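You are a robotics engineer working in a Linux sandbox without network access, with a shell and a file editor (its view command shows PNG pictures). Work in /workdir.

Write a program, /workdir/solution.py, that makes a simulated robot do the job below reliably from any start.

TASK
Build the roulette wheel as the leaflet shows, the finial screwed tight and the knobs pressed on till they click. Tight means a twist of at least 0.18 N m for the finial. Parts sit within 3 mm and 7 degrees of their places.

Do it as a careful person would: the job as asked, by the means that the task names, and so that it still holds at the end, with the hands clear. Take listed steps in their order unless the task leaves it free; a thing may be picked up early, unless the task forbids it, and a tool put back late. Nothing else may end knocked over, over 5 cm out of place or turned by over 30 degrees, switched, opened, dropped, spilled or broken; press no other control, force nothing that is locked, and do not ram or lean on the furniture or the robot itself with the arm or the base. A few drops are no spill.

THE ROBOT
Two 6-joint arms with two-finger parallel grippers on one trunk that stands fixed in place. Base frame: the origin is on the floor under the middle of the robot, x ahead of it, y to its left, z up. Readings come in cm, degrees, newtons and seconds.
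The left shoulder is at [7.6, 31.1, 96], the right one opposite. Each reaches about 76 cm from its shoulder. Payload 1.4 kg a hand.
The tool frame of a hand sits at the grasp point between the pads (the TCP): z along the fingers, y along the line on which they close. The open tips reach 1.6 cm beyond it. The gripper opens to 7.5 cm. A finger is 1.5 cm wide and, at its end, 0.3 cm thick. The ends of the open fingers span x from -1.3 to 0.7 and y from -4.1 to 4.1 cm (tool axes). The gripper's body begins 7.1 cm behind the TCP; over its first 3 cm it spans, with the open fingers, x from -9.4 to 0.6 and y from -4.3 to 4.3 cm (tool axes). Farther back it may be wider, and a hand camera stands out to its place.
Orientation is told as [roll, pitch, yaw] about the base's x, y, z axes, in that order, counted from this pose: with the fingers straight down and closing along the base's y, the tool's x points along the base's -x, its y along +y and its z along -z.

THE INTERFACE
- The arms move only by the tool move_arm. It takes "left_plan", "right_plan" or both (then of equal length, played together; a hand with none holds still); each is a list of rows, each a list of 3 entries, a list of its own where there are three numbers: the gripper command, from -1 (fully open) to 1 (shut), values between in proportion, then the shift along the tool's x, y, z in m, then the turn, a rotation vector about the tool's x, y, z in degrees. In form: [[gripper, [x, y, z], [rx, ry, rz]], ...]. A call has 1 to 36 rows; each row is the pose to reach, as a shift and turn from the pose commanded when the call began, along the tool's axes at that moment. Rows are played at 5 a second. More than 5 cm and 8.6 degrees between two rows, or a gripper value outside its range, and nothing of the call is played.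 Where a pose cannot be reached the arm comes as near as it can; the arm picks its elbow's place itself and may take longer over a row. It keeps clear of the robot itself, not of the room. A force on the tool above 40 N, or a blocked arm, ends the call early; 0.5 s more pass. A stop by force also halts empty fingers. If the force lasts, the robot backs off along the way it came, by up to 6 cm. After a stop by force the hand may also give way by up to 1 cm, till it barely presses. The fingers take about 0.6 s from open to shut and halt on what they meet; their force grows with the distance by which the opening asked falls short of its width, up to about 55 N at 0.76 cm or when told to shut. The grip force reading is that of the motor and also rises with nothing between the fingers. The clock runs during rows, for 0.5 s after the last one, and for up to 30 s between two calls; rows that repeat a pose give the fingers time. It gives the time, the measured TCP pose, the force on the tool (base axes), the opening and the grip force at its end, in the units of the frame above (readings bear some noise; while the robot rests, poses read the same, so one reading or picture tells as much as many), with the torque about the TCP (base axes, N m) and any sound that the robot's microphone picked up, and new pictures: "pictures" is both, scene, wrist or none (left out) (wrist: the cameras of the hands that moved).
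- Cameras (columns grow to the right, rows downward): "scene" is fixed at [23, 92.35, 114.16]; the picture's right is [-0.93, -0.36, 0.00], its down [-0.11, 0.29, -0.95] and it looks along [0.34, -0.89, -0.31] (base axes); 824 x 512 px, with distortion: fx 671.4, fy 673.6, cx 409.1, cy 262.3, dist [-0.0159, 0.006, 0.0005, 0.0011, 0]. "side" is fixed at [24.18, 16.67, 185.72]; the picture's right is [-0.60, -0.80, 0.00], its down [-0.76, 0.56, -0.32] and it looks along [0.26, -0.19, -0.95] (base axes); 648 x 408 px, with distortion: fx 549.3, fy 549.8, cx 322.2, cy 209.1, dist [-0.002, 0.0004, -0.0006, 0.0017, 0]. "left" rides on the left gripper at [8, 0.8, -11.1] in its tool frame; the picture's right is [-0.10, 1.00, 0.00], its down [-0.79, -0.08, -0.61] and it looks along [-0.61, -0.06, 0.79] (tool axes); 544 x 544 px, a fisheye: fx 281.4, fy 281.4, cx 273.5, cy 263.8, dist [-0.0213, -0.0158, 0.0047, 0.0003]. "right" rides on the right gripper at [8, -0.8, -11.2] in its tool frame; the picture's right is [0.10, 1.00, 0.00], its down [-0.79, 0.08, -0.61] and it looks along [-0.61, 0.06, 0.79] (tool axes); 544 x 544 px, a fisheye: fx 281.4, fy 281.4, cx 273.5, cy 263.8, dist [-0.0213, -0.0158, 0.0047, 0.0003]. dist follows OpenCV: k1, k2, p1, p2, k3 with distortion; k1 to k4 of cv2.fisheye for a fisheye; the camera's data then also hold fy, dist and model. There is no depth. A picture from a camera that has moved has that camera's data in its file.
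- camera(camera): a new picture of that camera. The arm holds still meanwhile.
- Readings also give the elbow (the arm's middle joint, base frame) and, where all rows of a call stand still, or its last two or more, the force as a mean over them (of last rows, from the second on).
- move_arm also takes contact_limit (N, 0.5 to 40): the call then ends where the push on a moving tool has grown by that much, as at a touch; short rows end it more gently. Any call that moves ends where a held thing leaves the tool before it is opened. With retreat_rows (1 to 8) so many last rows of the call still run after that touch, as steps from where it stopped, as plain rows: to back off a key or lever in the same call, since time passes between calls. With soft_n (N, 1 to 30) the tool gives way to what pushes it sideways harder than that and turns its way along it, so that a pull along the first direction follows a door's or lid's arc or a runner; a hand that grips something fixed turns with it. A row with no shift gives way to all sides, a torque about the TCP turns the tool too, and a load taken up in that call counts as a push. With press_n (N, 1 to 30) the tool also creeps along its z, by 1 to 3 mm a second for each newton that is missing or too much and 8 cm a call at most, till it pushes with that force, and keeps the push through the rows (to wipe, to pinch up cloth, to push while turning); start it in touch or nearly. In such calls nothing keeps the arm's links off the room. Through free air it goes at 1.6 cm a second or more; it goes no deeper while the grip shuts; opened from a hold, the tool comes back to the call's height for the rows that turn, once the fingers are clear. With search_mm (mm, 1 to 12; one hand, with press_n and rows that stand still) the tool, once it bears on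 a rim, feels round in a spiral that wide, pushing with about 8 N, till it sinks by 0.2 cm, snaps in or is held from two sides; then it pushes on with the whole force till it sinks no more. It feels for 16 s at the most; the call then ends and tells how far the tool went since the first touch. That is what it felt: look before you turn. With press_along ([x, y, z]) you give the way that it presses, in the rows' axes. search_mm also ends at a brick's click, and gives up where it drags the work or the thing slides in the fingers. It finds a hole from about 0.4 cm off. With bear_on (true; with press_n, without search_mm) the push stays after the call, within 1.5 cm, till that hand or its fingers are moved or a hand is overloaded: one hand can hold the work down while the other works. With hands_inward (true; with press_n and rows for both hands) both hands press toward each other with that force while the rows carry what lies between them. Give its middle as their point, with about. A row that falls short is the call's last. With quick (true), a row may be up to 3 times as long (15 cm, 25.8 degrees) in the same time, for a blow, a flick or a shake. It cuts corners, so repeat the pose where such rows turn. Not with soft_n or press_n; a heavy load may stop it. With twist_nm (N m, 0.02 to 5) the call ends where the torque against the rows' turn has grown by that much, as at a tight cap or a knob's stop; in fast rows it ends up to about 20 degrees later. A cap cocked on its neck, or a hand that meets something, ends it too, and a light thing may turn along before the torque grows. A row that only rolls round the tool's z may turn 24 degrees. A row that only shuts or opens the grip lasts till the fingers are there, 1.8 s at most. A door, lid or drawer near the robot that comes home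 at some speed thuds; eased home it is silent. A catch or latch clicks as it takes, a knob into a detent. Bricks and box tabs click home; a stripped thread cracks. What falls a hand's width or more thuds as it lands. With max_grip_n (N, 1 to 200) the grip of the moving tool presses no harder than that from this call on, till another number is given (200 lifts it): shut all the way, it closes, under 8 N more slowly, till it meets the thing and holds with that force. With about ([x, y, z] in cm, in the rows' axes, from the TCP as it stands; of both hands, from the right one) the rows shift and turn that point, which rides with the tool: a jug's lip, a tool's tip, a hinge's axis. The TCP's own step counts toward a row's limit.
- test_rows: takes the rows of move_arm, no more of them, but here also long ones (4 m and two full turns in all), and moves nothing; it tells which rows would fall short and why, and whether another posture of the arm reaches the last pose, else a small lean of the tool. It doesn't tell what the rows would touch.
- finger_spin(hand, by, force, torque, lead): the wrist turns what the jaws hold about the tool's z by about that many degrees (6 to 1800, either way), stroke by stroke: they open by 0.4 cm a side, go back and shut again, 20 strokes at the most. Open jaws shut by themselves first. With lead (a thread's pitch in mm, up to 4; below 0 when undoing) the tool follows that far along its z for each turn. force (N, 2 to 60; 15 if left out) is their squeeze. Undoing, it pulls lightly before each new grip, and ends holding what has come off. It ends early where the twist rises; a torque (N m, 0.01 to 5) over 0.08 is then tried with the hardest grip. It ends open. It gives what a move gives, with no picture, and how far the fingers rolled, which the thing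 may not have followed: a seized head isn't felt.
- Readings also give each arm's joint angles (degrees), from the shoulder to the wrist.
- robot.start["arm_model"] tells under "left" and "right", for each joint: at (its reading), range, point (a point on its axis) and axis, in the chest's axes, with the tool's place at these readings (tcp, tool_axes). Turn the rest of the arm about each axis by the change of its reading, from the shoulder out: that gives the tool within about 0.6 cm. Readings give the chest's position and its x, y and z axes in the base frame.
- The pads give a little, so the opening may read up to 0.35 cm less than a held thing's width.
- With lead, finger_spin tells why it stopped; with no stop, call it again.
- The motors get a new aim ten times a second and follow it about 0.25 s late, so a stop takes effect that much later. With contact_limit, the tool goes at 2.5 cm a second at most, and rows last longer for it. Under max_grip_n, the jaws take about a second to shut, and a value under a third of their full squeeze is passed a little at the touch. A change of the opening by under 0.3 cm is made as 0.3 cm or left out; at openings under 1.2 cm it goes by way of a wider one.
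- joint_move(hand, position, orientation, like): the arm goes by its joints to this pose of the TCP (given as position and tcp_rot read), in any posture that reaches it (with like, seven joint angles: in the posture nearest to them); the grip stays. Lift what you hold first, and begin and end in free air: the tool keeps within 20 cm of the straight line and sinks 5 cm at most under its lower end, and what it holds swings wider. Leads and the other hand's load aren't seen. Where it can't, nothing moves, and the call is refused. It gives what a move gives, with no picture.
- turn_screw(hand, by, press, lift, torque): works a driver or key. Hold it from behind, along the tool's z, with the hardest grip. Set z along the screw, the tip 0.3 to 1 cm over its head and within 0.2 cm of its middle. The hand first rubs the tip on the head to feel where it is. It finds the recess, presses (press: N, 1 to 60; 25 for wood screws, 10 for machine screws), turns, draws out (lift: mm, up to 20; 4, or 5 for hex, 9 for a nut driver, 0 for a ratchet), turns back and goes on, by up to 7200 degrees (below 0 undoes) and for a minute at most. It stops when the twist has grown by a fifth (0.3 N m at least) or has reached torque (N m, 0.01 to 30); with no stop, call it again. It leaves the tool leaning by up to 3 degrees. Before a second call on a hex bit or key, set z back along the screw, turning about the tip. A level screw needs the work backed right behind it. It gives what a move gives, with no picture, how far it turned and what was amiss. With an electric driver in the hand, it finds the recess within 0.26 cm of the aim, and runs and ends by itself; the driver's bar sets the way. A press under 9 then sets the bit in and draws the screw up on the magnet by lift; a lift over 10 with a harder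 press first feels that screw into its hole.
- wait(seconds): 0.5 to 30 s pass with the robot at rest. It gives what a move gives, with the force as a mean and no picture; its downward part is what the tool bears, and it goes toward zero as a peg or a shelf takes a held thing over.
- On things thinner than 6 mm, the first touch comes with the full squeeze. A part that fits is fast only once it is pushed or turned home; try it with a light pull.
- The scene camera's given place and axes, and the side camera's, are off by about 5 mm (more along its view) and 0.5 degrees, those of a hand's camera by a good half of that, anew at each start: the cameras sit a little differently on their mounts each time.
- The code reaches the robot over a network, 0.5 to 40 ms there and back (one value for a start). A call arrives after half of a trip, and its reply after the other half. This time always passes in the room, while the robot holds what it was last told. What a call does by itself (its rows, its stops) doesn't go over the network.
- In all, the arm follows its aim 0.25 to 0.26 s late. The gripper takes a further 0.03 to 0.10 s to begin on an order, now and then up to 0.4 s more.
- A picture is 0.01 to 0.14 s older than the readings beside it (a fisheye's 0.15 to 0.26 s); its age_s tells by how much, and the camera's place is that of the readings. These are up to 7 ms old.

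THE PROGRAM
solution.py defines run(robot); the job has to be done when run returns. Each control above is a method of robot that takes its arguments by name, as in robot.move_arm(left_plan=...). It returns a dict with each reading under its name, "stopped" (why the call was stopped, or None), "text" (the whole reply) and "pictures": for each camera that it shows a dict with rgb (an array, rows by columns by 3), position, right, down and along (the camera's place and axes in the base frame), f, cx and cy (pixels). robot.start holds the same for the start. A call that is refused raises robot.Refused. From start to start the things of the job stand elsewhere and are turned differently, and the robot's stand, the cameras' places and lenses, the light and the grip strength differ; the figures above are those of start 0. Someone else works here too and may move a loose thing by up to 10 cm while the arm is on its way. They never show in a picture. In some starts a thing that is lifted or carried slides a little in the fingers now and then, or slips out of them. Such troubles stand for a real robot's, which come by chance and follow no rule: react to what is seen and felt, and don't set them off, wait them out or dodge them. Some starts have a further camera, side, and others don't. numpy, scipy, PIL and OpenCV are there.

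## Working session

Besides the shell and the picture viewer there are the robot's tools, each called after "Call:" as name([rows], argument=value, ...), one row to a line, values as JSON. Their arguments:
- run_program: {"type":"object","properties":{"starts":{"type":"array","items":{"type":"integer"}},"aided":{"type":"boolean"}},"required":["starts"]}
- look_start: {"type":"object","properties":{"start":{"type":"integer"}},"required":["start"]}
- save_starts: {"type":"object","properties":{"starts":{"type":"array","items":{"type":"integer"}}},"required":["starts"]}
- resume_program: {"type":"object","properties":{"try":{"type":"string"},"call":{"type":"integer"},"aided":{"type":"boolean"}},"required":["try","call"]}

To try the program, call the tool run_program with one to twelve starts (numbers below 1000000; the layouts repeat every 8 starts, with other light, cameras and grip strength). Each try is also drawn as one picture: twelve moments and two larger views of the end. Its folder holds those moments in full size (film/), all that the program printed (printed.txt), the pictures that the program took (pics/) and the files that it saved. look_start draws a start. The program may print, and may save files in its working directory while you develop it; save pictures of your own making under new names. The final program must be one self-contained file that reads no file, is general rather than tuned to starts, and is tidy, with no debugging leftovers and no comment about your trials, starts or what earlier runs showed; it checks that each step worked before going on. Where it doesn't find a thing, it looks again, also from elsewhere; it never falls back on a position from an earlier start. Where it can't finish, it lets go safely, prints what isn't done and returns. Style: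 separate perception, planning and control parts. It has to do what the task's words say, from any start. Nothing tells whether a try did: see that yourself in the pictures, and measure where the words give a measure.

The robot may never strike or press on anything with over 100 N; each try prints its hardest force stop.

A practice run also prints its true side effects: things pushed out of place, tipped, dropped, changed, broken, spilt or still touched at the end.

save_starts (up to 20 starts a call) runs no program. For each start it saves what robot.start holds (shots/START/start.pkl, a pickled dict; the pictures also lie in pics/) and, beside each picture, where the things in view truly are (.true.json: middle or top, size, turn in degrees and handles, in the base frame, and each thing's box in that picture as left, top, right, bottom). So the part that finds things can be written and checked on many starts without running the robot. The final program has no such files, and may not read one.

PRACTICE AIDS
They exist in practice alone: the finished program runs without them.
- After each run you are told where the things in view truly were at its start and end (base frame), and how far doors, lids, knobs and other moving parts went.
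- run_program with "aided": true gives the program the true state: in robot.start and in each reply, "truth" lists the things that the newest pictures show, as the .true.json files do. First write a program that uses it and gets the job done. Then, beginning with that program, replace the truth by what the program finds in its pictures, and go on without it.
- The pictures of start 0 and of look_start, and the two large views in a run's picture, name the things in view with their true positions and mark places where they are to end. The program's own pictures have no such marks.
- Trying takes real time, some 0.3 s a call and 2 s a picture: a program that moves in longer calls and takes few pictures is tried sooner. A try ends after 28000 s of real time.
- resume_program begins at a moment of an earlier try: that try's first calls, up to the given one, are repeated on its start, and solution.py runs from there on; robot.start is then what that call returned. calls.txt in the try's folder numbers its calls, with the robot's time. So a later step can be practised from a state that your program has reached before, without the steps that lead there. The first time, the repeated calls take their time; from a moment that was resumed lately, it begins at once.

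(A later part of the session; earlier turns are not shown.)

```bash
cd /workdir; cat src/00_head.py src/10_geometry.py src/20_models.py
```

```text
"""Builds the roulette wheel with two arms, guided by the hand cameras.

Lengths are in cm and angles in radians; a pose is a 4 x 4 matrix in the base frame.
The file has five parts: geometry, models, perception, planning and control.
"""
import itertools
import math
from contextlib import suppress
from dataclasses import dataclass, field
from functools import cached_property, lru_cache

import cv2
import numpy as np
from scipy.optimize import linear_sum_assignment
from scipy.spatial import ConvexHull
from scipy.spatial.transform import Rotation

DEG = math.pi / 180
SIDES = ("left", "right")
UP = np.array([0.0, 0.0, 1.0])


class Trouble(Exception):
    """A step cannot be done as things stand."""
# ======================================================================================
# Geometry
# ======================================================================================

def rot_x(angle):
    c, s = math.cos(angle), math.sin(angle)
    return np.array([[1, 0, 0], [0, c, -s], [0, s, c]])


def rot_y(angle):
    c, s = math.cos(angle), math.sin(angle)
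    return np.array([[c, 0, s], [0, 1, 0], [-s, 0, c]])


def rot_z(angle):
    c, s = math.cos(angle), math.sin(angle)
    return np.array([[c, -s, 0], [s, c, 0], [0, 0, 1]])


def rotation(vector):
    return cv2.Rodrigues(np.asarray(vector, float))[0]


def rotation_vector(matrix):
    cosine = (np.trace(matrix) - 1) / 2
    if cosine < -0.9:
        return Rotation.from_matrix(matrix).as_rotvec()
    axis = np.array([matrix[2, 1] - matrix[1, 2], matrix[0, 2] - matrix[2, 0], matrix[1, 0] - matrix[0, 1]]) / 2
    sine = math.sqrt(axis @ axis)
    return axis * (math.atan2(sine, cosine) / sine) if sine > 1e-12 else axis


def frame(place=(0, 0, 0), axes=None):
    pose = np.eye(4)
    pose[:3, 3] = place
    if axes is not None:
        pose[:3, :3] = axes
    return pose


def upright(place, yaw=0.0):
    return frame(place, rot_z(yaw))


def inverse(pose):
    return frame(-pose[:3, 3] @ pose[:3, :3], pose[:3, :3].T)


def carry(pose, points):
    """Takes points from the pose's own axes to the outer ones."""
    return np.asarray(points) @ pose[:3, :3].T + pose[:3, 3]


def localise(pose, points):
    """Takes points from the outer axes to the pose's own."""
    return (np.asarray(points) - pose[:3, 3]) @ pose[:3, :3]


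def nudged(pose, step):
    """Shifts a pose by step[:3] and turns it about its origin by step[3:], in the outer axes."""
    return frame(pose[:3, 3] + step[:3], rotation(step[3:]) @ pose[:3, :3])


def step_between(start, end):
    return np.concatenate([end[:3, 3] - start[:3, 3], rotation_vector(end[:3, :3] @ start[:3, :3].T)])


def shifted(pose, shift):
    return frame(pose[:3, 3] + shift, pose[:3, :3])


def raised(pose, height):
    return shifted(pose, height * UP)


def swung(pose, centre, angle):
    """Turns a pose about the vertical through a point."""
    return upright(centre, angle) @ shifted(pose, -np.asarray(centre))


def yaw_of(pose):
    return math.atan2(pose[1, 0] - pose[0, 1], pose[0, 0] + pose[1, 1])


def tilt_of(pose):
    return math.acos(min(1.0, max(-1.0, pose[2, 2])))


def wrapped(angle, period=2 * math.pi):
    return (angle + period / 2) % period - period / 2


def heading(vector):
    return math.atan2(vector[1], vector[0])


def direction(angle):
    return np.array([math.cos(angle), math.sin(angle), 0.0])


def length(vector):
    return float(np.linalg.norm(vector))


def unit(vectors):
    return vectors / (np.linalg.norm(vectors, axis=-1, keepdims=True) + 1e-12)


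def apart(first, second):
    """The level distance between two poses."""
    return length(first[:2, 3] - second[:2, 3])


def spread(shift, height, tilt, yaw):
    """The covariance of a pose that is known to within these amounts."""
    return np.diag(np.square([shift, shift, height, tilt, tilt, yaw]))


def spread_in(axes, deviations):
    """The covariance of a pose from its six deviations along and about the given axes."""
    both = np.kron(np.eye(2), axes)
    return both @ np.diag(np.square(deviations)) @ both.T


# ---- solids --------------------------------------------------------------------------
# A solid tells how far points are from it and which lines of sight it cuts, and it gives
# the edges seen from an eye as rows of (point, tangent, colour step across the edge).
# Its lumps are sets of points whose hulls together make up its silhouette, less what
# shows through both ends of its bore.

ANY_STEP = (0, 0, 0)


def edge_rows(points, tangents, step=ANY_STEP):
    rows = np.empty((len(points), 9))
    rows[:, :3], rows[:, 3:6], rows[:, 6:] = points, tangents, step
    return rows


def line_edge(start, end, spacing, step=ANY_STEP):
    start, end = np.asarray(start, float), np.asarray(end, float)
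    count = max(1, round(length(end - start) / spacing) - 1)
    along = np.arange(1, count + 1)[:, None] / (count + 1)
    return edge_rows(start + along * (end - start), unit(end - start), step)


def ring_edge(radius, height, spacing, step=ANY_STEP):
    angles = np.linspace(0, 2 * math.pi, int(np.clip(2 * math.pi * radius / spacing, 8, 140)), endpoint=False)
    c, s = np.cos(angles), np.sin(angles)
    return edge_rows(np.c_[radius * c, radius * s, height + 0 * c], np.c_[-s, c, 0 * c], step)


class Lathe:
    """A solid of revolution. Its outline of (radius, height) runs outward along the bottom.

    rings are the corners of the outline that show as edges, limbs those that show only against
    the background, and flanks the stretches that do so.
    """

    def __init__(self, outline, rings=(), flanks=(), limbs=()):
        self.outline = np.array(outline, float)
        self.rings, self.flanks, self.limbs = rings, flanks, limbs
        self.radius, self.top = self.outline.max(axis=0)
        self.bottom = self.outline[:, 1].min()
        self.cell = 0.02 if self.radius < 4 else 0.04
        self.corners = np.vstack([ring_edge(radius, height, 1.5)[:, :3] for radius, height in self.outline])
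        self.lumps = [np.vstack([ring_edge(radius, height, 0.3 + radius / 8)[:, :3] for radius, height in pair])
                      for pair in zip(self.outline, self.outline[1:]) if pair[1][1] > pair[0][1]]
        self.bore = [ring_edge(radius, height, 0.2)[:, :3] for radius, height in self.outline[[0, -1]] if radius]

    @cached_property
    def grid(self):
        corners = np.round(((self.outline - (0, self.bottom - 1)) / self.cell) * 16).astype(np.int32)
        solid = np.zeros(corners.max(axis=0)[::-1] // 16 + round(1 / self.cell), np.uint8)
        cv2.fillPoly(solid, [corners], 1, shift=4)
        outside, inside = (cv2.distanceTransform(part, cv2.DIST_L2, 0) for part in (1 - solid, solid))
        return (outside - np.maximum(inside - 1, 0)) * self.cell

    def distance(self, points):
        rows, columns = self.grid.shape
        column = np.hypot(points[..., 0], points[..., 1]) / self.cell
        row = (points[..., 2] - self.bottom + 1) / self.cell
        near_column, near_row = np.minimum(column, columns - 1), np.clip(row, 0, rows - 1)
        near = self.grid[(near_row + 0.5).astype(int), (near_column + 0.5).astype(int)]
        beyond = np.hypot(column - near_column, row - near_row) * self.cell
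        return np.where(beyond > 0, np.maximum(np.hypot(near, beyond), beyond + 0.98), near)

    def cuts(self, points, eye, margin):
        rays = eye - points
        far = np.linalg.norm(rays, axis=1)
        rays /= far[:, None]
        half = (self.top - self.bottom) / 2
        offset = points - (0, 0, self.bottom + half)
        middle = -(offset * rays).sum(axis=1)
        chord = np.sqrt(np.maximum(middle ** 2 - (offset ** 2).sum(axis=1) + self.radius ** 2 + half ** 2 + 0.3, 0))
        travelled, far = np.maximum(middle - chord, 0.12), np.minimum(far, middle + chord)
        cut = np.zeros(len(points), bool)
        live = np.flatnonzero(travelled < far)
        for _ in range(40):
            if not len(live):
                break
            free = self.distance(points[live] + travelled[live, None] * rays[live]) - margin
            cut[live] = free < 0
            travelled[live] += np.maximum(free, 0.1)
            live = live[(free >= 0) & (travelled[live] < far[live])]
        return cut

    def edges(self, eye, spacing):
        found = [ring_edge(*self.outline[index], spacing) for index in self.rings]
        for index in self.limbs:
            rows = ring_edge(*self.outline[index], spacing)
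            out = unit(rows[:, :2]) @ eye[:2] - self.outline[index, 0]
            facing = [rise * out > run * (eye[2] - rows[:, 2])
                      for run, rise in np.diff(self.outline[index - 1:index + 2], axis=0)]
            found.append(rows[facing[0] != facing[1]])
        for index in self.flanks:
            (low_r, low_z), (high_r, high_z) = self.outline[index:index + 2]
            cosine = (low_r + (high_r - low_r) * (eye[2] - low_z) / (high_z - low_z)) / (length(eye[:2]) + 1e-9)
            if abs(cosine) < 0.9:
                for side in (-1, 1):
                    out = direction(heading(eye) + side * math.acos(cosine))
                    found.append(line_edge(low_r * out + low_z * UP, high_r * out + high_z * UP, spacing))
        return found


class Convex:
    """The hull of some corners; lines are the pairs of corners that show as edges."""

    def __init__(self, corners, lines=()):
        self.corners, self.lines = np.array(corners, float), lines
        self.planes = np.unique(ConvexHull(self.corners).equations.round(6), axis=0)
        self.box, self.lumps, self.bore = (self.corners.min(axis=0), self.corners.max(axis=0)), [self.corners], []

    def distance(self, points):
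        beyond = np.linalg.norm(points - np.clip(points, *self.box), axis=-1)
        faces = (points @ self.planes[:, :3].T + self.planes[:, 3]).max(axis=-1)
        return np.where(faces > 0, np.maximum(faces, beyond), faces)

    def cuts(self, points, eye, margin):
        here = points @ self.planes[:, :3].T + self.planes[:, 3] - margin
        there = self.planes[:, :3] @ eye + self.planes[:, 3] - margin
        crossing = here / (here - there + 1e-12)
        enter = np.where(here > 0, np.where(there > 0, np.inf, crossing), 0).max(axis=1)
        leave = np.where((here <= 0) & (there > 0), crossing, 1).min(axis=1)
        return enter < leave

    def edges(self, eye, spacing):
        return [line_edge(self.corners[a], self.corners[b], spacing) for a, b in self.lines]


def box(xs, ys, zs, lines=()):
    return Convex(list(itertools.product(xs, ys, zs)), lines)


class Shape:
    """A thing made of placed solids; marks(spacing) gives further edges on its surface."""

    def __init__(self, solids, marks=None):
        self.solids = [item if isinstance(item, tuple) else (item, np.eye(4)) for item in solids]
        self.marks = marks
        self.corners = np.vstack([carry(place, solid.corners) for solid, place in self.solids])
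        self.lumps = [carry(place, lump) for solid, place in self.solids for lump in solid.lumps]
        self.bore = self.solids[0][0].bore
        self.extent = np.linalg.norm(self.corners, axis=1).max()

    def distance(self, points):
        return np.min([solid.distance(localise(place, points)) for solid, place in self.solids], axis=0)

    def cuts(self, points, eye, margin):
        return np.any([solid.cuts(localise(place, points), localise(place, eye), margin)
                       for solid, place in self.solids], axis=0)

    def edges(self, eye, spacing):
        """The edges that the shape itself does not hide from the eye."""
        found = list(self.marks(spacing)) if self.marks else []
        for solid, place in self.solids:
            for rows in solid.edges(localise(place, eye), spacing):
                found.append(edge_rows(carry(place, rows[:, :3]), rows[:, 3:6] @ place[:3, :3].T, rows[:, 6:]))
        rows = np.vstack(found)
        return rows[~self.cuts(rows[:, :3], eye, -0.015)]
# ======================================================================================
# Models of the parts and of the robot. A part's origin is the middle of its underside.
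# ======================================================================================

SLOT_RADIUS, SLOT_HEIGHT = 11.0, 3.93
SLOTS = [upright(SLOT_RADIUS * direction(k * 45 * DEG) + SLOT_HEIGHT * UP, (45 * k + 90 * (1 - k % 2)) * DEG)
         for k in range(8)]
DEFLECTOR_SEATS = tuple(raised(slot, -0.93) for slot in SLOTS)
PINS = [4.55 * direction(k * 90 * DEG) for k in range(4)]


def rectangle_edges(place, half_length, half_width, spacing, step=ANY_STEP):
    corners = carry(place, np.array([[1, 1, 0], [-1, 1, 0], [-1, -1, 0], [1, -1, 0]]) * (half_length, half_width, 0))
    return [line_edge(a, b, spacing, step) for a, b in zip(corners, np.roll(corners, -1, axis=0))]


def bowl_rings(spacing):
    return [ring_edge(9.37, 3.58, spacing, (1, 0, 0.5)), ring_edge(12.66, 4.03, spacing, (-1, 0, -1)),
            ring_edge(14.18, 5.71, 2 * spacing, (1, 0, 1)), ring_edge(14.71, 5.71, 2 * spacing, (-1, 0, -1))]


def bowl_slots(spacing):
    return [edge for slot in SLOTS for edge in
            rectangle_edges(raised(slot, 0.04), 0.6, 0.3, min(spacing, 0.2), (1, 0, 0))
            + rectangle_edges(raised(slot, 0.04), 0.95, 0.61, min(spacing, 0.3))]


BOWL_BODY = Lathe([(0, 0), (15.15, 0), (15.15, 5.3), (14.8, 5.65), (14.0, 5.65), (12.7, 3.98), (9.4, 3.54),
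                   (9.4, 1.1), (0.6, 1.1), (0.6, 4.0), (0.4, 4.3), (0, 4.3)])
BOWL = Shape([BOWL_BODY], bowl_rings)

DEFLECTOR = Shape([
    Convex([(x, y, z) for z in (0.89, 1.57) for x, y in
            ((1.3, 0), (0.45, 0.6), (-0.45, 0.6), (-1.3, 0), (-0.45, -0.6), (0.45, -0.6))]
           + [(0.4, 0, 1.95), (-0.4, 0, 1.95)],
           [(6, 7), (7, 8), (8, 9), (9, 10), (10, 11), (11, 6), (12, 13), (12, 6), (12, 7), (12, 11),
            (13, 8), (13, 9), (13, 10)]),
    box((-0.55, 0.55), (-0.25, 0.25), (0, 0.9))])

BEARING = Shape([Lathe([(0.64, 0), (1.6, 0), (1.6, 1.0), (0.64, 1.0)], rings=(1, 2, 3), flanks=(1,))],
                lambda spacing: [ring_edge(1.35, 1.01, spacing, (0, 0, 1)), ring_edge(0.94, 1.01, spacing, (0, 0, -1))])

ROTOR = Shape([Lathe([(0, 0), (9.05, 0), (9.05, 1.3), (5.48, 1.52), (1.53, 2.58), (1.53, 4.37), (0.35, 4.37),
                      (0.35, 9.15), (0.39, 9.15), (0.39, 9.97), (0.28, 10.1), (0, 10.1)],
                     rings=(2, 4, 5, 10), flanks=(4, 6, 8))],
              lambda spacing: [ring_edge(5.48, 1.53, spacing, (-1, 0, -1))])

TURRET = Shape([Lathe([(0.42, 0), (1.6, 0), (1.6, 0.35), (1.18, 0.66), (0.96, 2.8), (1.2, 3.0), (1.2, 3.4), (0.42, 3.4)],
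                      rings=(1, 2, 3, 6, 7), flanks=(3, 5))])

CROSS = Shape([Lathe([(0.51, 0), (1.2, 0), (1.2, 1.17), (0.51, 1.17)], rings=(1, 2, 3), flanks=(1,))]
              + [(solid, upright(pin, heading(pin))) for pin in PINS for solid in (
                  box((-3.4, -0.55), (-0.265, 0.265), (0.03, 0.49), [(1, 5), (3, 7), (0, 4), (2, 6)]),
                  Lathe([(0, 0), (0.565, 0), (0.565, 0.5), (0.21, 0.5), (0.21, 1.33), (0, 1.33)],
                        rings=(1, 2, 4), flanks=(3,)))])

FINIAL = Shape([Lathe([(0, 0), (1.3, 0), (1.3, 1.36), (0.3, 2.15), (0.57, 2.76), (0.18, 3.4), (0, 3.4)],
                      rings=(1, 2, 5), flanks=(1, 2, 4), limbs=(4,))])

KNOB = Shape([Lathe([(0, 0), (0.745, 0), (0.75, 1.11), (0.665, 1.5), (0.36, 1.8), (0, 1.8)],
                    rings=(1,), flanks=(1, 2, 3), limbs=(2, 3, 4))])

TRAY_HOLES = [upright((x, y, 1.0)) for x in (-6.9, -2.3, 2.3, 6.9) for y in (-2.5, 2.5)]
TRAY = Shape([box((-8.8, 8.8), (-4.2, 4.2), (0, 1.59), [(1, 3), (3, 7), (7, 5), (5, 1), (0, 2), (2, 6), (6, 4), (4, 0)])])
OVERSIZE = Shape([Lathe([(0, 0), (2.6, 0), (2.6, 3.4), (0, 3.4)])])


@lru_cache(maxsize=32)
def bowl_shapes(filled):
    """The bowl with deflectors in the numbered slots: without its rings, and with them."""
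    solids = [BOWL_BODY] + [(DEFLECTOR.solids[0][0], DEFLECTOR_SEATS[slot]) for slot in filled]
    return Shape(solids, bowl_slots), Shape(solids, lambda spacing: bowl_rings(spacing) + bowl_slots(spacing))


@dataclass(eq=False)
class Kind:
    """A kind of part, how it is gripped, and where it belongs.

    It is gripped across width, with the finger tips at tip_height over its origin; the opening
    then reads gap. grip_turns are the hand's possible yaws relative to it; a round part has none.
    Its seats count from a part of the kind base, and it first meets that part entry above them.
    """
    name: str
    shape: Shape
    width: float = 0.0
    gap: float = 0.0
    tip_height: float = 0.0
    grip_turns: tuple = ()
    base: "Kind" = None
    seats: tuple = ()
    entry: float = 0.0

    @property
    def opening(self):
        return self.width + 1.4

    @property
    def height(self):
        return self.shape.corners[:, 2].max()


def on_axis(height):
    return (upright(height * UP),)


A_BOWL, A_TRAY, A_STRANGER = Kind("bowl", BOWL), Kind("tray", TRAY), Kind("stranger", TURRET)
A_DEFLECTOR = Kind("deflector", DEFLECTOR, 1.2, 1.07, 1.07, (0, 180 * DEG), A_BOWL, DEFLECTOR_SEATS, 0.93)
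A_BEARING = Kind("bearing", BEARING, 3.2, 2.87, 0.2, (), A_BOWL, on_axis(1.0), 3.3)
A_ROTOR = Kind("rotor", ROTOR, 0.7, 0.7, 6.3, (), A_BOWL, on_axis(2.0), 2.3)
A_TURRET = Kind("turret", TURRET, 2.4, 2.06, 1.2, (), A_ROTOR, on_axis(4.4), 5.7)
A_CROSS = Kind("cross", CROSS, 2.4, 2.15, 0.25, tuple(k * DEG for k in (45, 135, 225, 315)), A_ROTOR, on_axis(7.8), 2.3)
A_FINIAL = Kind("finial", FINIAL, 2.6, 2.45, 0.3, (), A_ROTOR, on_axis(9.7), 0.4)
A_KNOB = Kind("knob", KNOB, 1.5, 1.39, 0.3, (), A_CROSS, tuple(upright(pin + 0.5 * UP) for pin in PINS), 0.83)
LEAFLET_ORDER = (A_DEFLECTOR, A_BEARING, A_ROTOR, A_TURRET, A_CROSS, A_FINIAL, A_KNOB)
SMALL_KINDS = (A_BEARING, A_TURRET, A_FINIAL, A_KNOB)

FINIAL_TIGHT, THREAD_PITCH = 9.0, 0.125
ROTOR_PIVOT, ROTOR_PLAY = 1.6, 4.4 * DEG


@dataclass(eq=False)
class Thing:
    """A thing, or a seat for one. Its place counts from the thing that it is on, if any."""
    kind: Kind
    place: np.ndarray
    on: "Thing" = None

    @property
    def pose(self):
        return self.place if self.on is None else self.on.pose @ self.place

    @property
    def point(self):
        return self.pose[:3, 3]

    @property
    def root(self):
        return self if self.on is None else self.on.root

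    def found_at(self, pose):
        """Takes over a measured pose; what the thing is on shifts with it."""
        self.root.place = shifted(self.root.place, pose[:3, 3] - self.point)
        self.place = swung(self.place, self.place[:3, 3], yaw_of(pose) - yaw_of(self.pose))


# ---- the hand, in the tool's axes ------------------------------------------------------

OPEN, FINGER_FRONT, FINGER_TIP = 7.5, 0.55, 1.65
FINGER_BACK = [(0.334, 1.37), (0.555, 0.17), (0.73, -0.93), (1.027, -1.73), (1.53, -2.93), (2.19, -4.53)]


def finger_slant(z):
    return -0.58 - 0.89 * (FINGER_TIP - z)


def finger_piece(side, sections):
    return Convex([(x, side * y, z) for z, thickness in sections
                   for x in (FINGER_FRONT, finger_slant(z)) for y in (0.03, 0.03 + thickness)])


FINGER_PIECES = [(side, finger_piece(side, sections)) for side in (-1, 1)
                 for sections in ([(FINGER_TIP, 0.3), (-0.8, 0.735)], [(-0.8, 0.735), (-6.5, 3.0)])]


def fingers(gap):
    return Shape([(piece, frame((0, side * gap / 2, 0))) for side, piece in FINGER_PIECES])


class FingerLines:
    """The outline of the open fingers as their own camera sees it."""

    def __init__(self, gap):
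        self.gap = gap

    def edges(self, eye, spacing):
        found = []
        for side in (-1, 1):
            back = [(FINGER_FRONT + 0.02, y, z) for y, z in FINGER_BACK]
            lines = [(a, b, spacing) for a, b in zip(back, back[1:])]
            lines += [((-1.24, 0.06, 1.27), (-3.36, 0.06, -1.83), spacing),
                      ((FINGER_FRONT, 0.06, 0.9), (FINGER_FRONT, 0.06, -4.1), spacing),
                      ((FINGER_FRONT, 0.08, FINGER_TIP), (FINGER_FRONT, 0.28, FINGER_TIP), 0.05)]
            for *ends, pace in lines:
                found.append(line_edge(*(np.add(ends, (0, self.gap / 2, 0)) * (1, side, 1)), pace))
        return np.vstack(found)


@lru_cache(maxsize=64)
def hand_balls(gap):
    """Balls (x, y, z, radius) that cover the hand, its camera and the camera's bracket."""
    balls = [(x, side * (gap / 2 + y), z, 0.03 + 0.06 * (FINGER_TIP - z))
             for thickness, z in [(0.3, FINGER_TIP), (0.43, 0.9), *FINGER_BACK[1:], (2.15, -6.5)]
             for x in np.linspace(finger_slant(z), FINGER_FRONT, 3 if z > -2 else 5)
             for y in ((0.1, thickness) if z > -1 else (thickness,)) for side in (-1, 1)]
    balls += [(x, y, -8.6, 2.0) for x in (-8.2, -5.6, -3.0, -0.6) for y in (-3.0, 0, 3.0)]
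    balls += [(8, y, -11.1, 1.9) for y in (-0.8, 0.8)]
    return np.array(balls + [(5, 0, -13, 2), (1.5, 0, -14, 2), (-4.4, 0, -12, 3.6), (-4.4, 0, -16.6, 4.2)])


# ---- the arm ---------------------------------------------------------------------------

UPPER_ARM, FOREARM, WRIST_LINK = 26.4, np.array([24.5, 0.0, 6.0]), 7.4
SHOULDER_OUT, HAND_OFFSET = 2.0, np.array([4.4, 0.0, 16.63])
FLANGE_TO_TOOL = np.array([[0.0, 0, 1], [0, 1, 0], [-1, 0, 0]])
HAND_DOWN = np.diag([-1.0, 1, -1])
JOINT_LOW = np.array([-140, -86, -70, -86, -86, -116]) * DEG
JOINT_HIGH = np.array([140, 116, 83, 86, 86, 116]) * DEG
STIFFNESS, MOST_GIVE = np.array([80, 80, 80, 10, 10, 10.0]), 8.0
PLATE = Shape([box((-8, 16), (-42, 42), (79, 85.2))])


def hand_axes(yaw, lean=0.0):
    """Fingers down and closing across the yaw, their tips leaning out along it."""
    return rot_z(yaw) @ rot_y(-lean) @ HAND_DOWN


def arm_points(base, joints):
    """The shoulder, elbow, pitch joint and wrist, and the tool's axes."""
    swing = rot_z(joints[0])
    shoulder = base + swing[:, 0] * SHOULDER_OUT
    elbow = shoulder + swing @ rot_y(joints[1])[:, 2] * UPPER_ARM
    pitch = elbow + swing @ rot_y(joints[1] + joints[2]) @ FOREARM
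    axes = swing @ rot_y(joints[1] + joints[2] + joints[3])
    wrist = pitch + axes[:, 0] * WRIST_LINK
    return shoulder, elbow, pitch, wrist, axes @ rot_z(joints[4]) @ rot_x(joints[5]) @ FLANGE_TO_TOOL


def tool_pose(base, joints):
    *_, wrist, axes = arm_points(base, joints)
    return frame(wrist + axes @ HAND_OFFSET, axes)


def joints_for(base, pose):
    """The joint angles, elbow up, that put the tool at a pose; None if it is too far."""
    wrist = pose[:3, 3] - pose[:3, :3] @ HAND_OFFSET - base
    swing = heading(wrist)
    axes = rot_z(-swing) @ pose[:3, :3] @ FLANGE_TO_TOOL.T
    pitch = math.atan2(-axes[2, 0], axes[0, 0])
    out = math.hypot(wrist[0], wrist[1]) - SHOULDER_OUT - WRIST_LINK * math.cos(pitch)
    up = wrist[2] + WRIST_LINK * math.sin(pitch)
    forearm = math.hypot(FOREARM[0], FOREARM[2])
    cosine = (out ** 2 + up ** 2 - UPPER_ARM ** 2 - forearm ** 2) / (2 * UPPER_ARM * forearm)
    if abs(cosine) > 1:
        return None
    bend = math.acos(cosine)
    shoulder = math.atan2(out, up) - math.atan2(forearm * math.sin(bend), UPPER_ARM + forearm * cosine)
    elbow = bend - math.atan2(FOREARM[0], FOREARM[2])
    return np.array([swing, shoulder, elbow, pitch - shoulder - elbow,
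                     math.asin(min(1.0, max(-1.0, axes[1, 0]))), math.atan2(-axes[1, 2], axes[1, 1])])


def arm_balls(base, joints):
    """Balls that cover the forearm and the wrist with its motor."""
    _, elbow, pitch, wrist, _ = arm_points(base, joints)
    outward = (rot_z(joints[0]) @ rot_y(joints[1:4].sum()))[:, 2]
    centres = [*np.linspace(elbow, pitch, 6), wrist + 3.5 * outward, wrist + 7 * outward]
    return np.c_[centres, [4.5] * 6 + [4, 4]]
```

```bash
cd /workdir; cat src/60_arm.py src/70_cell.py
```

```text
# ======================================================================================
# Control
# ======================================================================================

SHAKE = np.array([0.6, 1.7, -1.5, 0.9, 0.6, 0.5]) * DEG


class Dropped(Trouble):
    """A part has left the fingers."""


def reading_of(reply, side):
    turn = Rotation.from_euler("xyz", reply[side + "_tcp_rot"], degrees=True).as_matrix()
    return frame(reply[side + "_position"], turn @ HAND_DOWN)


def camera_of(picture):
    left, _, right = np.linalg.svd(np.array([picture["right"], picture["down"], picture["along"]], float).T)
    return frame(picture["position"], left @ right)


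def quiver(aims, first, last):
    """Adds to rows of joint angles a to-and-fro whose strength runs from first to last."""
    strengths = np.linspace(first, last, len(aims))
    return [aim + SHAKE * strength * (-1) ** k for k, (aim, strength) in enumerate(zip(aims, strengths))]


class Link:
    """The robot, its newest readings, and the sounds that it has picked up."""

    def __init__(self, robot):
        self.robot, self.reply, self.sounds = robot, robot.start, ""

    def move(self, side, rows):
        try:
            self.reply = self.robot.move_arm(**{side + "_plan": rows})
        except self.robot.Refused as refusal:
            raise Trouble(f"the robot refused a move: {refusal}") from None
        self.sounds += f"{self.reply.get('heard') or ''}"
        return self.reply["stopped"]

    def picture(self, side):
        return self.robot.camera(camera=side)["pictures"][side]


class Arm:
    """Moves one hand to true poses. Friction in the joints is shaken out by a fading quiver."""

    def __init__(self, link, side):
        self.link, self.side, self.other = link, side, None
        self.aim = reading_of(link.reply, side)
        base = np.array(link.reply["chest position"], float) + (6, 30 if side == "left" else -30, 0)
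        picture = link.reply["pictures"][side]
        self.model = ArmModel(base, inverse(self.aim) @ camera_of(picture), picture)
        self.opening, self.grip, self.parked = OPEN, None, False
        self.lag = np.zeros(6)

    @property
    def joints(self):
        return joints_for(self.model.base, reading_of(self.link.reply, self.side))

    @property
    def hand(self):
        return self.model.hand(self.joints)

    @property
    def gap(self):
        return self.link.reply[self.side + "_finger_gap"]

    @property
    def twist(self):
        """The torque that resists a clockwise turn about the vertical."""
        return self.link.reply[self.side + "_ft_torque"][2]

    def joints_at(self, pose):
        joints = self.model.joints(pose)
        if joints is None:
            raise Trouble("a place is out of reach")
        return joints

    def aim_for(self, pose):
        return self.joints_at(pose) + self.lag

    def play(self, aims):
        """Plays rows of joint angles."""
        poses, self.parked = [self.aim], False
        for joints in aims:
            poses += line_between(poses[-1], tool_pose(self.model.base, joints), 4.9, 8.4 * DEG)
        for first in range(1, len(poses), 36):
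            batch = poses[first:first + 36]
            steps = [inverse(self.aim) @ pose for pose in batch]
            stop = self.link.move(self.side, [[1 - 2 * self.opening / OPEN, (step[:3, 3] / 100).tolist(),
                                               (rotation_vector(step[:3, :3]) / DEG).tolist()] for step in steps])
            self.aim = tool_pose(self.model.base, self.joints + self.lag) if stop else batch[-1]
            if self.grip and self.gap < 0.4 * self.grip.kind.gap:
                name, self.grip = self.grip.kind.name, None
                raise Dropped(f"the {name} slipped out of the fingers")
            if stop:
                raise Trouble(f"the {self.side} arm was stopped: {stop}")

    def follow(self, path, speed):
        """Runs along a dense path at so many cm a row, starting and ending gently."""
        self.play(self.paced(path, speed) + [self.aim_for(path[-1])])

    def paced(self, path, speed):
        aims = np.array([joints_for(self.model.base, self.aim)] + [self.aim_for(pose) for pose in path])
        steps = [step_between(a, b) for a, b in zip([self.hand] + path, path)]
        rows = np.cumsum([0] + [max(length(step[:3]) / speed, length(step[3:]) / (7.5 * DEG), 1e-6) for step in steps])
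        count = math.ceil(rows[-1]) + 1
        paces = np.minimum(1, 0.5 * np.minimum(np.arange(1, count + 1), np.arange(count, 0, -1)))
        times = np.cumsum(paces) / paces.sum() * rows[-1]
        return list(np.array([np.interp(times, rows, column) for column in aims.T]).T)

    def settle(self, pose, within=0.05):
        """Brings the hand, in free air, exactly to a nearby pose, and learns how it trails its aim there."""
        for _ in range(3):
            aim = self.aim_for(pose)
            self.play(self.paced(line_between(self.hand, pose), 1.5) + quiver([aim] * 10, 1.0, 0.0))
            self.lag = aim - self.joints
            if length(self.hand[:3, 3] - pose[:3, 3]) < within:
                break

    def glide(self, start, end):
        """Goes slowly and with a quiver from one pose toward another; gives how much too high it ends."""
        aims = [self.aim_for(pose) for pose in line_between(start, end, 0.17)]
        self.play(quiver(aims, 0.8, 0.5) + quiver(aims[-1:] * 5, 0.5, 0.0))
        return self.hand[2, 3] - end[2, 3]

    def press(self, pose, force, point):
        """Stays at a pose while pushing on a point with a force."""
        aim = self.aim_for(pose) + self.model.strain(pose, force, point)
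        self.play(list(np.linspace(joints_for(self.model.base, self.aim), aim, 4))[1:] + quiver([aim] * 4, 0.4, 0.0))

    def relax(self):
        """Stops pushing on anything."""
        self.play(list(np.linspace(joints_for(self.model.base, self.aim), self.joints + self.lag, 4))[1:])

        self.opening = opening
        self.play([joints_for(self.model.base, self.aim)] * 2)

    def shoot(self):
        load = (self.grip.kind.shape, self.grip.pose) if self.grip else None
        return Shot(self.model, self.link.picture(self.side), self.joints, self.gap, load)
class Cell:
    """The two arms, how they get about, and how they look round."""

    def __init__(self, robot):
        self.link, self.world = Link(robot), World()
        self.arms = [Arm(self.link, side) for side in SIDES]
        self.arms[0].other, self.arms[1].other = self.arms[::-1]
        self.surveys = 0

    def travel(self, arm, pose, floor=0.0):
        path = Space(self.world, arm, floor=floor, margin=0.3).route(arm.hand, pose, max(arm.gap, arm.opening * (not arm.grip)), arm.grip)
        arm.follow(path, 3.0 if arm.grip else 4.5)

    def go(self, arm, pose, opening=None, floor=0.0, within=0.3):
        """Brings a hand to a pose, with the other arm out of the way, and opens it there as wanted."""
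        self.park(arm.other, floor)
        self.travel(arm, pose, floor)
        arm.opening = arm.opening if opening is None else opening
        arm.settle(pose, within)

    def park(self, arm, floor=0.0):
        if not arm.parked:
            self.travel(arm, parking_pose(arm.model.base, arm.grip.lean if arm.grip else 5 * DEG), floor)
            arm.parked = True

    def rise(self, arm, height):
        arm.settle(Space(self.world, arm).highest(arm.hand, height), 0.3)

    def shots_from(self, arm, poses, floor=0.0):
        """Takes a picture at each of some poses that the hand can get to."""
        for pose, opening in zip(poses, itertools.cycle((OPEN, 5.5, 3.5))):
            try:
                self.go(arm, pose, opening, floor, within=np.inf)
            except Trouble as trouble:
                note("no shot", trouble)
                continue
            yield arm.shoot()

    def overview(self):
        self.surveys += 1
        return [shot for arm in self.arms if not arm.grip
                for shot in self.shots_from(arm, survey_poses(arm.model.base, self.surveys - 1))]

    def survey(self):
        """Looks over the table with both hands and learns the arms' errors from the bowl."""
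        for arm in sorted(self.arms, key=lambda arm: abs(arm.hand[1, 3])):
            self.park(arm)
        shots, sightings = [], []
        while not sightings:
            if self.surveys == 3:
                raise Trouble("the bowl is nowhere to be seen")
            shots = self.overview()
            for arm in self.arms:
                arm.model.sight_fingers([shot for shot in shots if shot.model is arm.model])
            sightings = list(filter(None, map(sight_bowl, shots)))
        self.learn(shots, sightings)
        for arm in self.arms:
            poses = calibration_poses(Space(self.world, arm, floor=11), self.world.bowl.pose, 6)
            for shot in self.shots_from(arm, poses, floor=11):
                shots.append(shot)
                sightings += filter(None, [sight_bowl(shot, self.world.bowl.pose)])
        if self.learn(shots, sightings) > 1:
            self.world.take_stock(self.overview())

    def learn(self, shots, sightings):
        """Sets up the arms' models and the world anew; gives the number of places where the bowl has stood."""
        result, world = calibrate_allowing_a_move(sightings), self.world
        for model, errors in result.errors.items():
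            model.errors = errors
        world.bowl = Thing(A_BOWL, result.bowls[-1])
        world.height, world.things = world.bowl.point[2], [world.bowl]
        note("learn", len(sightings), result.cost, np.round(result.misfits, 1), world.bowl.point, yaw_of(world.bowl.pose) / DEG, len(result.bowls))
        for arm in self.arms:
            arm.model.cloth = cloth_colour([shot.view() for shot in shots if shot.model is arm.model], world.bowl.pose)
        world.take_stock(shots)
        return len(result.bowls)

    def find_bowl(self, shots):
        """Takes the bowl's pose from the first of some shots that shows it well; gives False if none does."""
        bowl = self.world.bowl
        for shot in shots:
            sighting = sight_bowl(shot, bowl.pose, self.world.filled_slots)
            if sighting and length(sighting.bowl[:3, 3] - carry(shot.view().hand, shot.model.mount[:3, 3])) < 48:
                note("bowl", step_between(bowl.pose, sighting.bowl) / np.repeat([1, DEG], 3))
                bowl.place = upright((*sighting.bowl[:2, 3], self.world.height), yaw_of(sighting.bowl))
                return True
        return False

    def seek_bowl(self):
        """Looks for the bowl from above its last place, with a free hand, and then from farther off."""
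        for arm in sorted(self.arms, key=lambda arm: length(self.world.bowl.point - arm.model.base)):
            if not arm.grip:
                poses = calibration_poses(Space(self.world, arm, floor=13), self.world.bowl.pose, 3)
                if self.find_bowl(self.shots_from(arm, poses + survey_poses(arm.model.base, 0), floor=13)):
                    return
        raise Trouble("the bowl is nowhere to be seen")
```

```bash
cd /workdir; cat src/80_fitter.py src/85_turner.py
```

```text
class Fitter:
    """Takes parts and puts them down or into their seats, checking each step."""

    PROBES = [(0, 0), (0.13, 0), (-0.13, 0), (0, 0.13), (0, -0.13), (0.27, 0), (-0.27, 0)]

    def __init__(self, cell):
        self.cell, self.world = cell, cell.world

    def look(self, arm, *trackers, yaws=(0.0,)):
        """Takes a picture, and finds in it what the hand holds and the tracked things."""
        shot = arm.shoot()
        if arm.grip:
            if not arm.grip.update(shot.view(past_load=False)):
                raise Trouble(f"the {arm.grip.kind.name} sits askew in the fingers")
            shot.load = (arm.grip.kind.shape, arm.grip.pose)
        view = shot.view()
        for tracker in trackers:
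            if not tracker.update(view, yaws):
                raise Missing(tracker.thing, shot)
            tracker.thing.found_at(tracker.pose)
        return view

    def approach(self, grasp):
        """Brings the open hand round a loose part, looking as it comes down."""
        arm, part, kind = grasp.arm, grasp.thing, grasp.thing.kind
        turn = grasp.yaw - yaw_of(part.pose)

        def hand():
            return grasp_pose(kind, part.pose, yaw_of(part.pose) + turn if kind.grip_turns else grasp.yaw, grasp.lean)

        space = Space(self.world, arm, part, without=[part], margin=0)
        tracker = Tracker(self.world, part, spread(0.7, 0.3, 0.4 * DEG, 4 * DEG))
        if PLATE.cuts(part.point[None], carry(raised(hand(), 3), arm.model.mount[:3, 3]), 1.2)[0]:
            for pose in close_poses(Space(self.world, arm), part, 2):
                self.cell.go(arm, pose, OPEN)
                self.look(arm, tracker)
        self.cell.go(arm, space.highest(hand(), 5), kind.opening)
        if part.on:
            view = self.look(arm, Tracker(self.world, part.on, tracker.doubt))
            tracker = Tracker(self.world, part, spread(0.2, 0.15, 0.6 * DEG, 3 * DEG))
            if not tracker.update(view):
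                raise Missing(part)
            part.found_at(tracker.pose)
        else:
            self.look(arm, tracker)
        if not tracker.sightings:
            raise Missing(part)
        for rise in (min(kind.height - kind.tip_height, 2) + 0.5, 0):
            arm.settle(space.highest(hand(), rise))
            self.look(arm, tracker)

    def take(self, grasp):
        arm, part, kind = grasp.arm, grasp.thing, grasp.thing.kind
        self.approach(grasp)
        held = inverse(arm.hand) @ part.pose
        arm.set_grip(0)
        note("closed", kind.name, arm.gap, held[:3, 3])
        if abs(arm.gap - kind.gap) > 0.3:
            arm.set_grip(kind.opening)
            raise Missing(part)
        self.world.things.remove(part)
        arm.grip = Grip(kind, grasp.lean, held, held, Thing(kind, part.place, part.on))
        self.cell.rise(arm, 2)
        self.look(arm)

    def let_go(self, arm, thing):
        """Opens the hand, leaving a thing behind, and draws back a little."""
        arm.grip = None
        self.world.things.append(thing)
        arm.set_grip(thing.kind.opening)
        self.cell.rise(arm, min(thing.kind.height - thing.kind.tip_height, 2) + 1)

    @staticmethod
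    def hand_for(grasp, place):
        """The hand's pose that has its part upright at a place."""
        pose = upright(place[:3, 3], yaw_of(place)) @ inverse(grasp.arm.grip.pose)
        turn = wrapped(grasp.yaw - hand_yaw(pose))
        return swung(pose, place[:3, 3], round(turn / math.pi) * math.pi if grasp.thing.kind is A_DEFLECTOR else turn)

    def put(self, grasp):
        if grasp.thing.on is None:
            self.set_down(grasp)
        else:
            self.seat(grasp)

    def set_down(self, grasp):
        """Stands the held part on the table."""
        arm, place = grasp.arm, grasp.thing
        self.cell.go(arm, raised(self.hand_for(grasp, place.pose), 2))
        self.look(arm)
        pose = self.hand_for(grasp, place.pose)
        arm.settle(raised(pose, 0.9), 0.1)
        arm.glide(raised(pose, 0.9), raised(pose, -0.6))
        arm.relax()
        left_at = arm.hand @ arm.grip.pose
        part = Thing(place.kind, upright(left_at[:3, 3], yaw_of(left_at)))
        note("set down", part.kind.name, step_between(place.pose, left_at)[:3])
        self.let_go(arm, part)

    def seat(self, grasp):
        """Lowers the held part into its seat, lets go, and sees that it sits there."""
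        arm, seat, kind = grasp.arm, grasp.thing, grasp.thing.kind
        tracker = Tracker(self.world, seat.on, spread(0.5, 0.3, 0.4 * DEG, (4 if kind is A_KNOB else 2) * DEG))

        def hand():
            mouth = tracker.pose @ raised(seat.place, kind.entry)
            return self.hand_for(grasp, raised(mouth, -kind.entry))

        self.cell.go(arm, Space(self.world, arm).highest(hand(), kind.entry + (3.3 if kind is A_DEFLECTOR else 2.2)))
        self.look(arm, tracker, yaws=np.array([0, -8, 8, -16, 16] if kind is A_KNOB else [0]) * DEG)
        arm.settle(raised(hand(), kind.entry + 0.6))
        self.look(arm, tracker)
        pose = self.enter(arm, hand(), kind)
        if kind is A_KNOB:
            self.click_on(arm, pose, seat)
        elif kind is A_FINIAL:
            self.start_thread(arm, pose, seat)
        arm.relax()
        yaw = yaw_of(arm.hand @ arm.grip.pose) - yaw_of(seat.on.pose)
        part = Thing(kind, seat.place if kind is A_DEFLECTOR else upright(seat.place[:3, 3], yaw), seat.on)
        self.let_go(arm, part)
        self.confirm(arm, part, tracker)

    def enter(self, arm, pose, kind):
        """Feels the held part down to a pose, trying a little to the sides if it stands on a rim."""
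        depth = 0.15 if kind is A_KNOB else -0.35
        for probe in self.PROBES:
            aside = shifted(pose, rot_z(hand_yaw(pose)) @ (*probe, 0))
            arm.settle(raised(aside, kind.entry + 0.3))
            level, short = kind.entry + 0.3, 0.0
            for drop in (1.3, 2, 2, 2):
                if level > depth and short < 0.45:
                    start, level = level, max(depth, level - drop)
                    short = arm.glide(raised(aside, start), raised(aside, level))
                    note("glide", kind.name, probe, level, short, arm.hand[:2, 3] - aside[:2, 3])
            if level + short < max(depth, 0) + 0.27:
                return aside
            arm.relax()
        raise Trouble(f"the {kind.name} does not go into its seat")

    def click_on(self, arm, pose, seat):
        """Presses the held knob on till it clicks, going with the rotor as that tips."""
        link, rotor = self.cell.link, seat.on.on
        strength, link.sounds = arm.model.strength(pose, seat.point), ""
        for force, share in zip((3, 6, 9, 13, 16, 19, 22, 25), (0, 0.45, 1, 1, 1, 1, 1, 1)):
            if "snap" not in link.sounds and force < strength + 3:
                tipped = rotor_tipped(rotor, seat.point, share * ROTOR_PLAY)
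                arm.press(tipped @ pose, -min(force, strength) * tipped[:3, 2], carry(tipped, seat.point))
                note("press", force, strength, step_between(pose, arm.hand) / np.repeat([1, DEG], 3), link.sounds)
        arm.press(tipped @ pose, -3 * UP, seat.point)
        arm.press(pose, 0 * UP, seat.point)
        if "snap" not in link.sounds:
            raise Trouble("a knob does not click on")

    def start_thread(self, arm, pose, seat):
        """Gives the finial its first part of a turn before it is let go."""
        space = Space(self.world, arm, seat)
        poses = [swung(raised(pose, -0.35), seat.point, -turn * DEG) for turn in range(6, 121, 6)]
        poses = list(itertools.takewhile(lambda pose: space.room(raised(pose, 0.35), 3.8, reserve=4 * DEG) > 0, poses))
        arm.play([arm.aim_for(pose) for pose in poses + poses[-1:] * 2])

    def confirm(self, arm, part, tracker):
        """Sees that a part that has been let go sits in its seat; if not, it counts as loose."""
        view = arm.shoot().view()
        tracker.doubt = tracker.doubt + spread(0.1, 0.1, 0.3 * DEG, (4 if part.kind is A_KNOB else 0.5) * DEG)
        tracker.update(view)
        expected = tracker.pose @ part.place
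        match = locate(view, part.kind.shape, expected, spread(0.1, 0.3, 3 * DEG, 3 * DEG), self.world.blockers(part))
        step = step_between(expected, match.pose)
        note("confirm", part.kind.name, match.score, match.share, step / np.repeat([1, DEG], 3))
        if match.score < 0.65 or length(step[:3]) > 0.4 or length(step[3:5]) > 7 * DEG:
            note("NOT SEATED")
class Turner:
    """Turns the finial, the rotor by it, and the bowl by its rim."""

    def __init__(self, cell, fitter):
        self.cell, self.world, self.fitter = cell, cell.world, fitter
        self.idle_twist, self.tries = 0.0, 0

    def surround(self, arm, finial, yaw, lean, tipped=np.eye(4)):
        """Brings the open hand round the finial; gives a function from the hand's yaw to its pose there."""
        tracker = Tracker(self.world, finial, spread(0.4, 0.3, 0.8 * DEG, 1 * DEG), tipped @ finial.pose)

        def hand(yaw):
            return frame(tracker.pose[:3, 3], tipped[:3, :3]) @ grasp_pose(A_FINIAL, np.eye(4), yaw, lean)

        space = Space(self.world, arm)
        self.cell.travel(arm, space.highest(hand(yaw), 4.5))
        arm.opening = A_FINIAL.opening + 0.4
        for rise in (4, 1.6, 0):
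            arm.settle(space.highest(hand(yaw), rise), 0.3 if rise > 2 else 0.05)
            shot = arm.shoot()
            if not tracker.update(shot.view()):
                raise Missing(finial, shot)
        return hand, tracker

    @staticmethod
    def grip_finial(arm):
        arm.set_grip(0)
        if abs(arm.gap - A_FINIAL.gap) > 0.3:
            raise Trouble("the fingers have missed the finial")

    def run_down(self, finial):
        """Screws the finial down stroke by stroke, until it must be seated and the rotor turns with it."""
        stroke = plan_stroke(self.world, self.cell.arms, finial, 130 * DEG)
        arm, ends, twists = stroke.arm, [], []
        note("stroke", arm.side, stroke.lean / DEG, stroke.first / DEG, stroke.last / DEG)
        self.cell.park(arm.other)
        hand, tracker = self.surround(arm, finial, stroke.last, stroke.lean)
        for yaw in (stroke.last, stroke.first):
            arm.follow([hand(between) for between in np.linspace(hand_yaw(arm.hand), yaw, 30)], 2)
            arm.settle(hand(yaw))
            tracker.doubt = tracker.doubt + spread(0.12, 0.04, 0.3 * DEG, 0.1 * DEG)
            tracker.update(arm.shoot().view())
            ends.append(np.r_[yaw, tracker.pose[:3, 3], arm.lag])
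        finial.found_at(tracker.pose)
        steps = np.linspace(ends[1], ends[0], 2 + int(stroke.span / (7.5 * DEG)))
        start = finial.place[2, 3]

        def aims(rows, push=0.0):
            height = finial.place[2, 3] - start - push
            return [arm.joints_at(grasp_pose(A_FINIAL, frame(row[1:4] + height * UP), row[0], stroke.lean)) + row[4:] for row in rows]

        turns = (start - FINIAL_TIGHT) / THREAD_PITCH + 1.3
        for _ in range(math.ceil(turns * 2 * math.pi / stroke.span)):
            self.grip_finial(arm)
            arm.play(aims([*steps, steps[-1]], push=0.3))
            twists.append(arm.twist)
            note("stroke", arm.twist, arm.gap, step_between(hand(stroke.last), arm.hand) / np.repeat([1, DEG], 3))
            lowest = max(FINIAL_TIGHT, finial.place[2, 3] - THREAD_PITCH * stroke.span / (2 * math.pi))
            finial.place = raised(finial.place, lowest - finial.place[2, 3])
            arm.play(aims(steps[-1:]))
            arm.set_grip(A_FINIAL.opening)
            arm.play(aims([*steps[::-1], steps[0]]))
        self.idle_twist = max(0.0, float(np.median(twists)))
        self.cell.rise(arm, 4)

    def tighten(self, finial):
        """Tightens the finial while the other hand holds the rotor down on the bowl."""
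        stroke = plan_stroke(self.world, self.cell.arms, finial, 100 * DEG)
        brakes, self.tries = plan_brakes(self.world, stroke, finial), self.tries + 1
        if not brakes:
            raise Trouble("the other hand cannot hold the rotor")
        brake = brakes[3 * (self.tries - 1) % len(brakes)]
        worker, helper, rotor = stroke.arm, stroke.arm.other, finial.on
        self.cell.go(helper, raised(brake.pose, 3), 0)
        seen = Tracker(self.world, rotor, spread(0.6, 0.3, 0.4 * DEG, 1 * DEG))
        shot = helper.shoot()
        if not seen.update(shot.view()):
            raise Missing(rotor, shot)
        shift = seen.pose[:3, 3] - rotor.point
        pose, point, tipped = shifted(brake.pose, shift), brake.point + shift, rotor_tipped(rotor, brake.point)
        helper.settle(raised(pose, 0.6), 0.1)
        forces = np.linspace(0, min(brake.strength, 14), 5)
        for force in forces[1:]:
            helper.press(raised(pose, -0.4), -force * UP, point)
        note("braking", forces[-1], step_between(pose, helper.hand) / np.repeat([1, DEG], 3))
        try:
            self.world.finial_tight = self.twist_home(finial, brake.stroke, tipped)
            self.cell.rise(worker, 4)
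        finally:
            for force in forces[2::-1]:
                helper.press(pose, -force * UP, point)
        self.cell.park(worker)
        self.cell.rise(helper, 3)
        if not self.world.finial_tight:
            raise Trouble("the finial does not come tight")

    def twist_home(self, finial, stroke, tipped):
        """Turns in small steps until the twist is well above what is asked; gives False if it never is."""
        arm, yaws = stroke.arm, np.arange(stroke.first, stroke.last - 0.01, -5 * DEG)
        hand, _ = self.surround(arm, finial, stroke.first, stroke.lean, tipped)
        for _ in range(12):
            arm.settle(hand(stroke.first))
            self.grip_finial(arm)
            twists = [0.0]
            for yaw in yaws[1:]:
                arm.play([arm.aim_for(hand(yaw))] * 3)
                twists.append(arm.twist - self.idle_twist)
                if min(twists[-2:]) > 0.28 or twists[-1] > 0.42:
                    break
            note("twists", self.idle_twist, np.array(twists))
            arm.relax()
            arm.set_grip(A_FINIAL.opening + 0.4)
            if sorted(twists)[-2] > 0.24 or twists[-1] > 0.42:
                return True
            arm.follow([hand(back) for back in yaws[::-1]], 2)
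        return False

    def spin(self, finial, angle):
        """Spins the rotor clockwise by its tight finial."""
        stroke = plan_stroke(self.world, self.cell.arms, finial, angle)
        arm, cross = stroke.arm, self.world.fitted(A_CROSS)[0]
        note("spin", arm.side, angle / DEG, stroke.span / DEG, stroke.lean / DEG)
        self.cell.park(arm.other)
        hand, _ = self.surround(arm, finial, stroke.first, stroke.lean)
        self.grip_finial(arm)
        arm.follow([hand(yaw) for yaw in np.linspace(stroke.first, stroke.last, 30)], 2)
        arm.set_grip(A_FINIAL.opening)
        cross.place = swung(cross.place, cross.place[:3, 3], -stroke.span)
        self.cell.rise(arm, 4)

    def find_cross(self):
        """Sees how the cross is turned, and on which of its pins the knobs are."""
        cross = self.world.fitted(A_CROSS)[0]
        arm = min(self.cell.arms, key=lambda arm: length(cross.point - arm.model.base))
        for pose in close_poses(Space(self.world, arm), cross, 3):
            self.cell.go(arm, pose, OPEN)
            view, knobs = arm.shoot().view(), self.world.fitted(A_KNOB)
            blockers = as_blockers(self.world.fitted(A_FINIAL), 0.05)
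            match = locate(view, CROSS, cross.pose, spread(0.4, 0.3, 0.5 * DEG, 30 * DEG), blockers, np.arange(-45, 45, 5) * DEG)
            note("cross", match.score, step_between(cross.pose, match.pose) / np.repeat([1, DEG], 3))
            if match.score > 0.72:
                turned = [match.pose @ upright((0, 0, 0), quarter * 90 * DEG) for quarter in range(4)]
                doubt = spread(0.1, 0.1, 1 * DEG, 1 * DEG)
                cross.found_at(max(turned, key=lambda pose: sum(locate(view, KNOB, pose @ knob.place, doubt, blockers).score
                                                                for knob in knobs)))
                return
        raise Missing(self.world.bowl)

    def shift_bowl(self, shift):
        """Takes the bowl by its rim and slides it."""
        arm, bowl = shift.arm, self.world.bowl
        note("shift", arm.side, shift.bearing / DEG, shift.way, step_between(bowl.pose, shift.goal) / np.repeat([1, DEG], 3))
        tracker = Tracker(self.world, bowl, spread(0.5, 0.3, 0.4 * DEG, 2 * DEG))
        self.cell.go(arm, raised(rim_pose(bowl.pose, shift.bearing, shift.way), 3), RIM_OPENING)
        self.fitter.look(arm, tracker)
        pose = rim_pose(bowl.pose, shift.bearing, shift.way)
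        hold = inverse(bowl.pose) @ pose
        arm.settle(pose, 0.15)
        arm.set_grip(0)
        if not 1.5 < arm.gap < 2.5:
            raise Trouble("the fingers have missed the bowl's rim")
        goal = shifted(shift.goal, (bowl.point[2] - shift.goal[2, 3]) * UP)
        arm.follow([place @ hold for place in line_between(bowl.pose, goal, 0.5, 2 * DEG)], 0.8)
        arm.relax()
        arm.set_grip(RIM_OPENING)
        moved = arm.hand @ inverse(hold)
        bowl.place = upright((*moved[:2, 3], self.world.height), yaw_of(moved))
        self.cell.rise(arm, 4)
        self.cell.seek_bowl()
```

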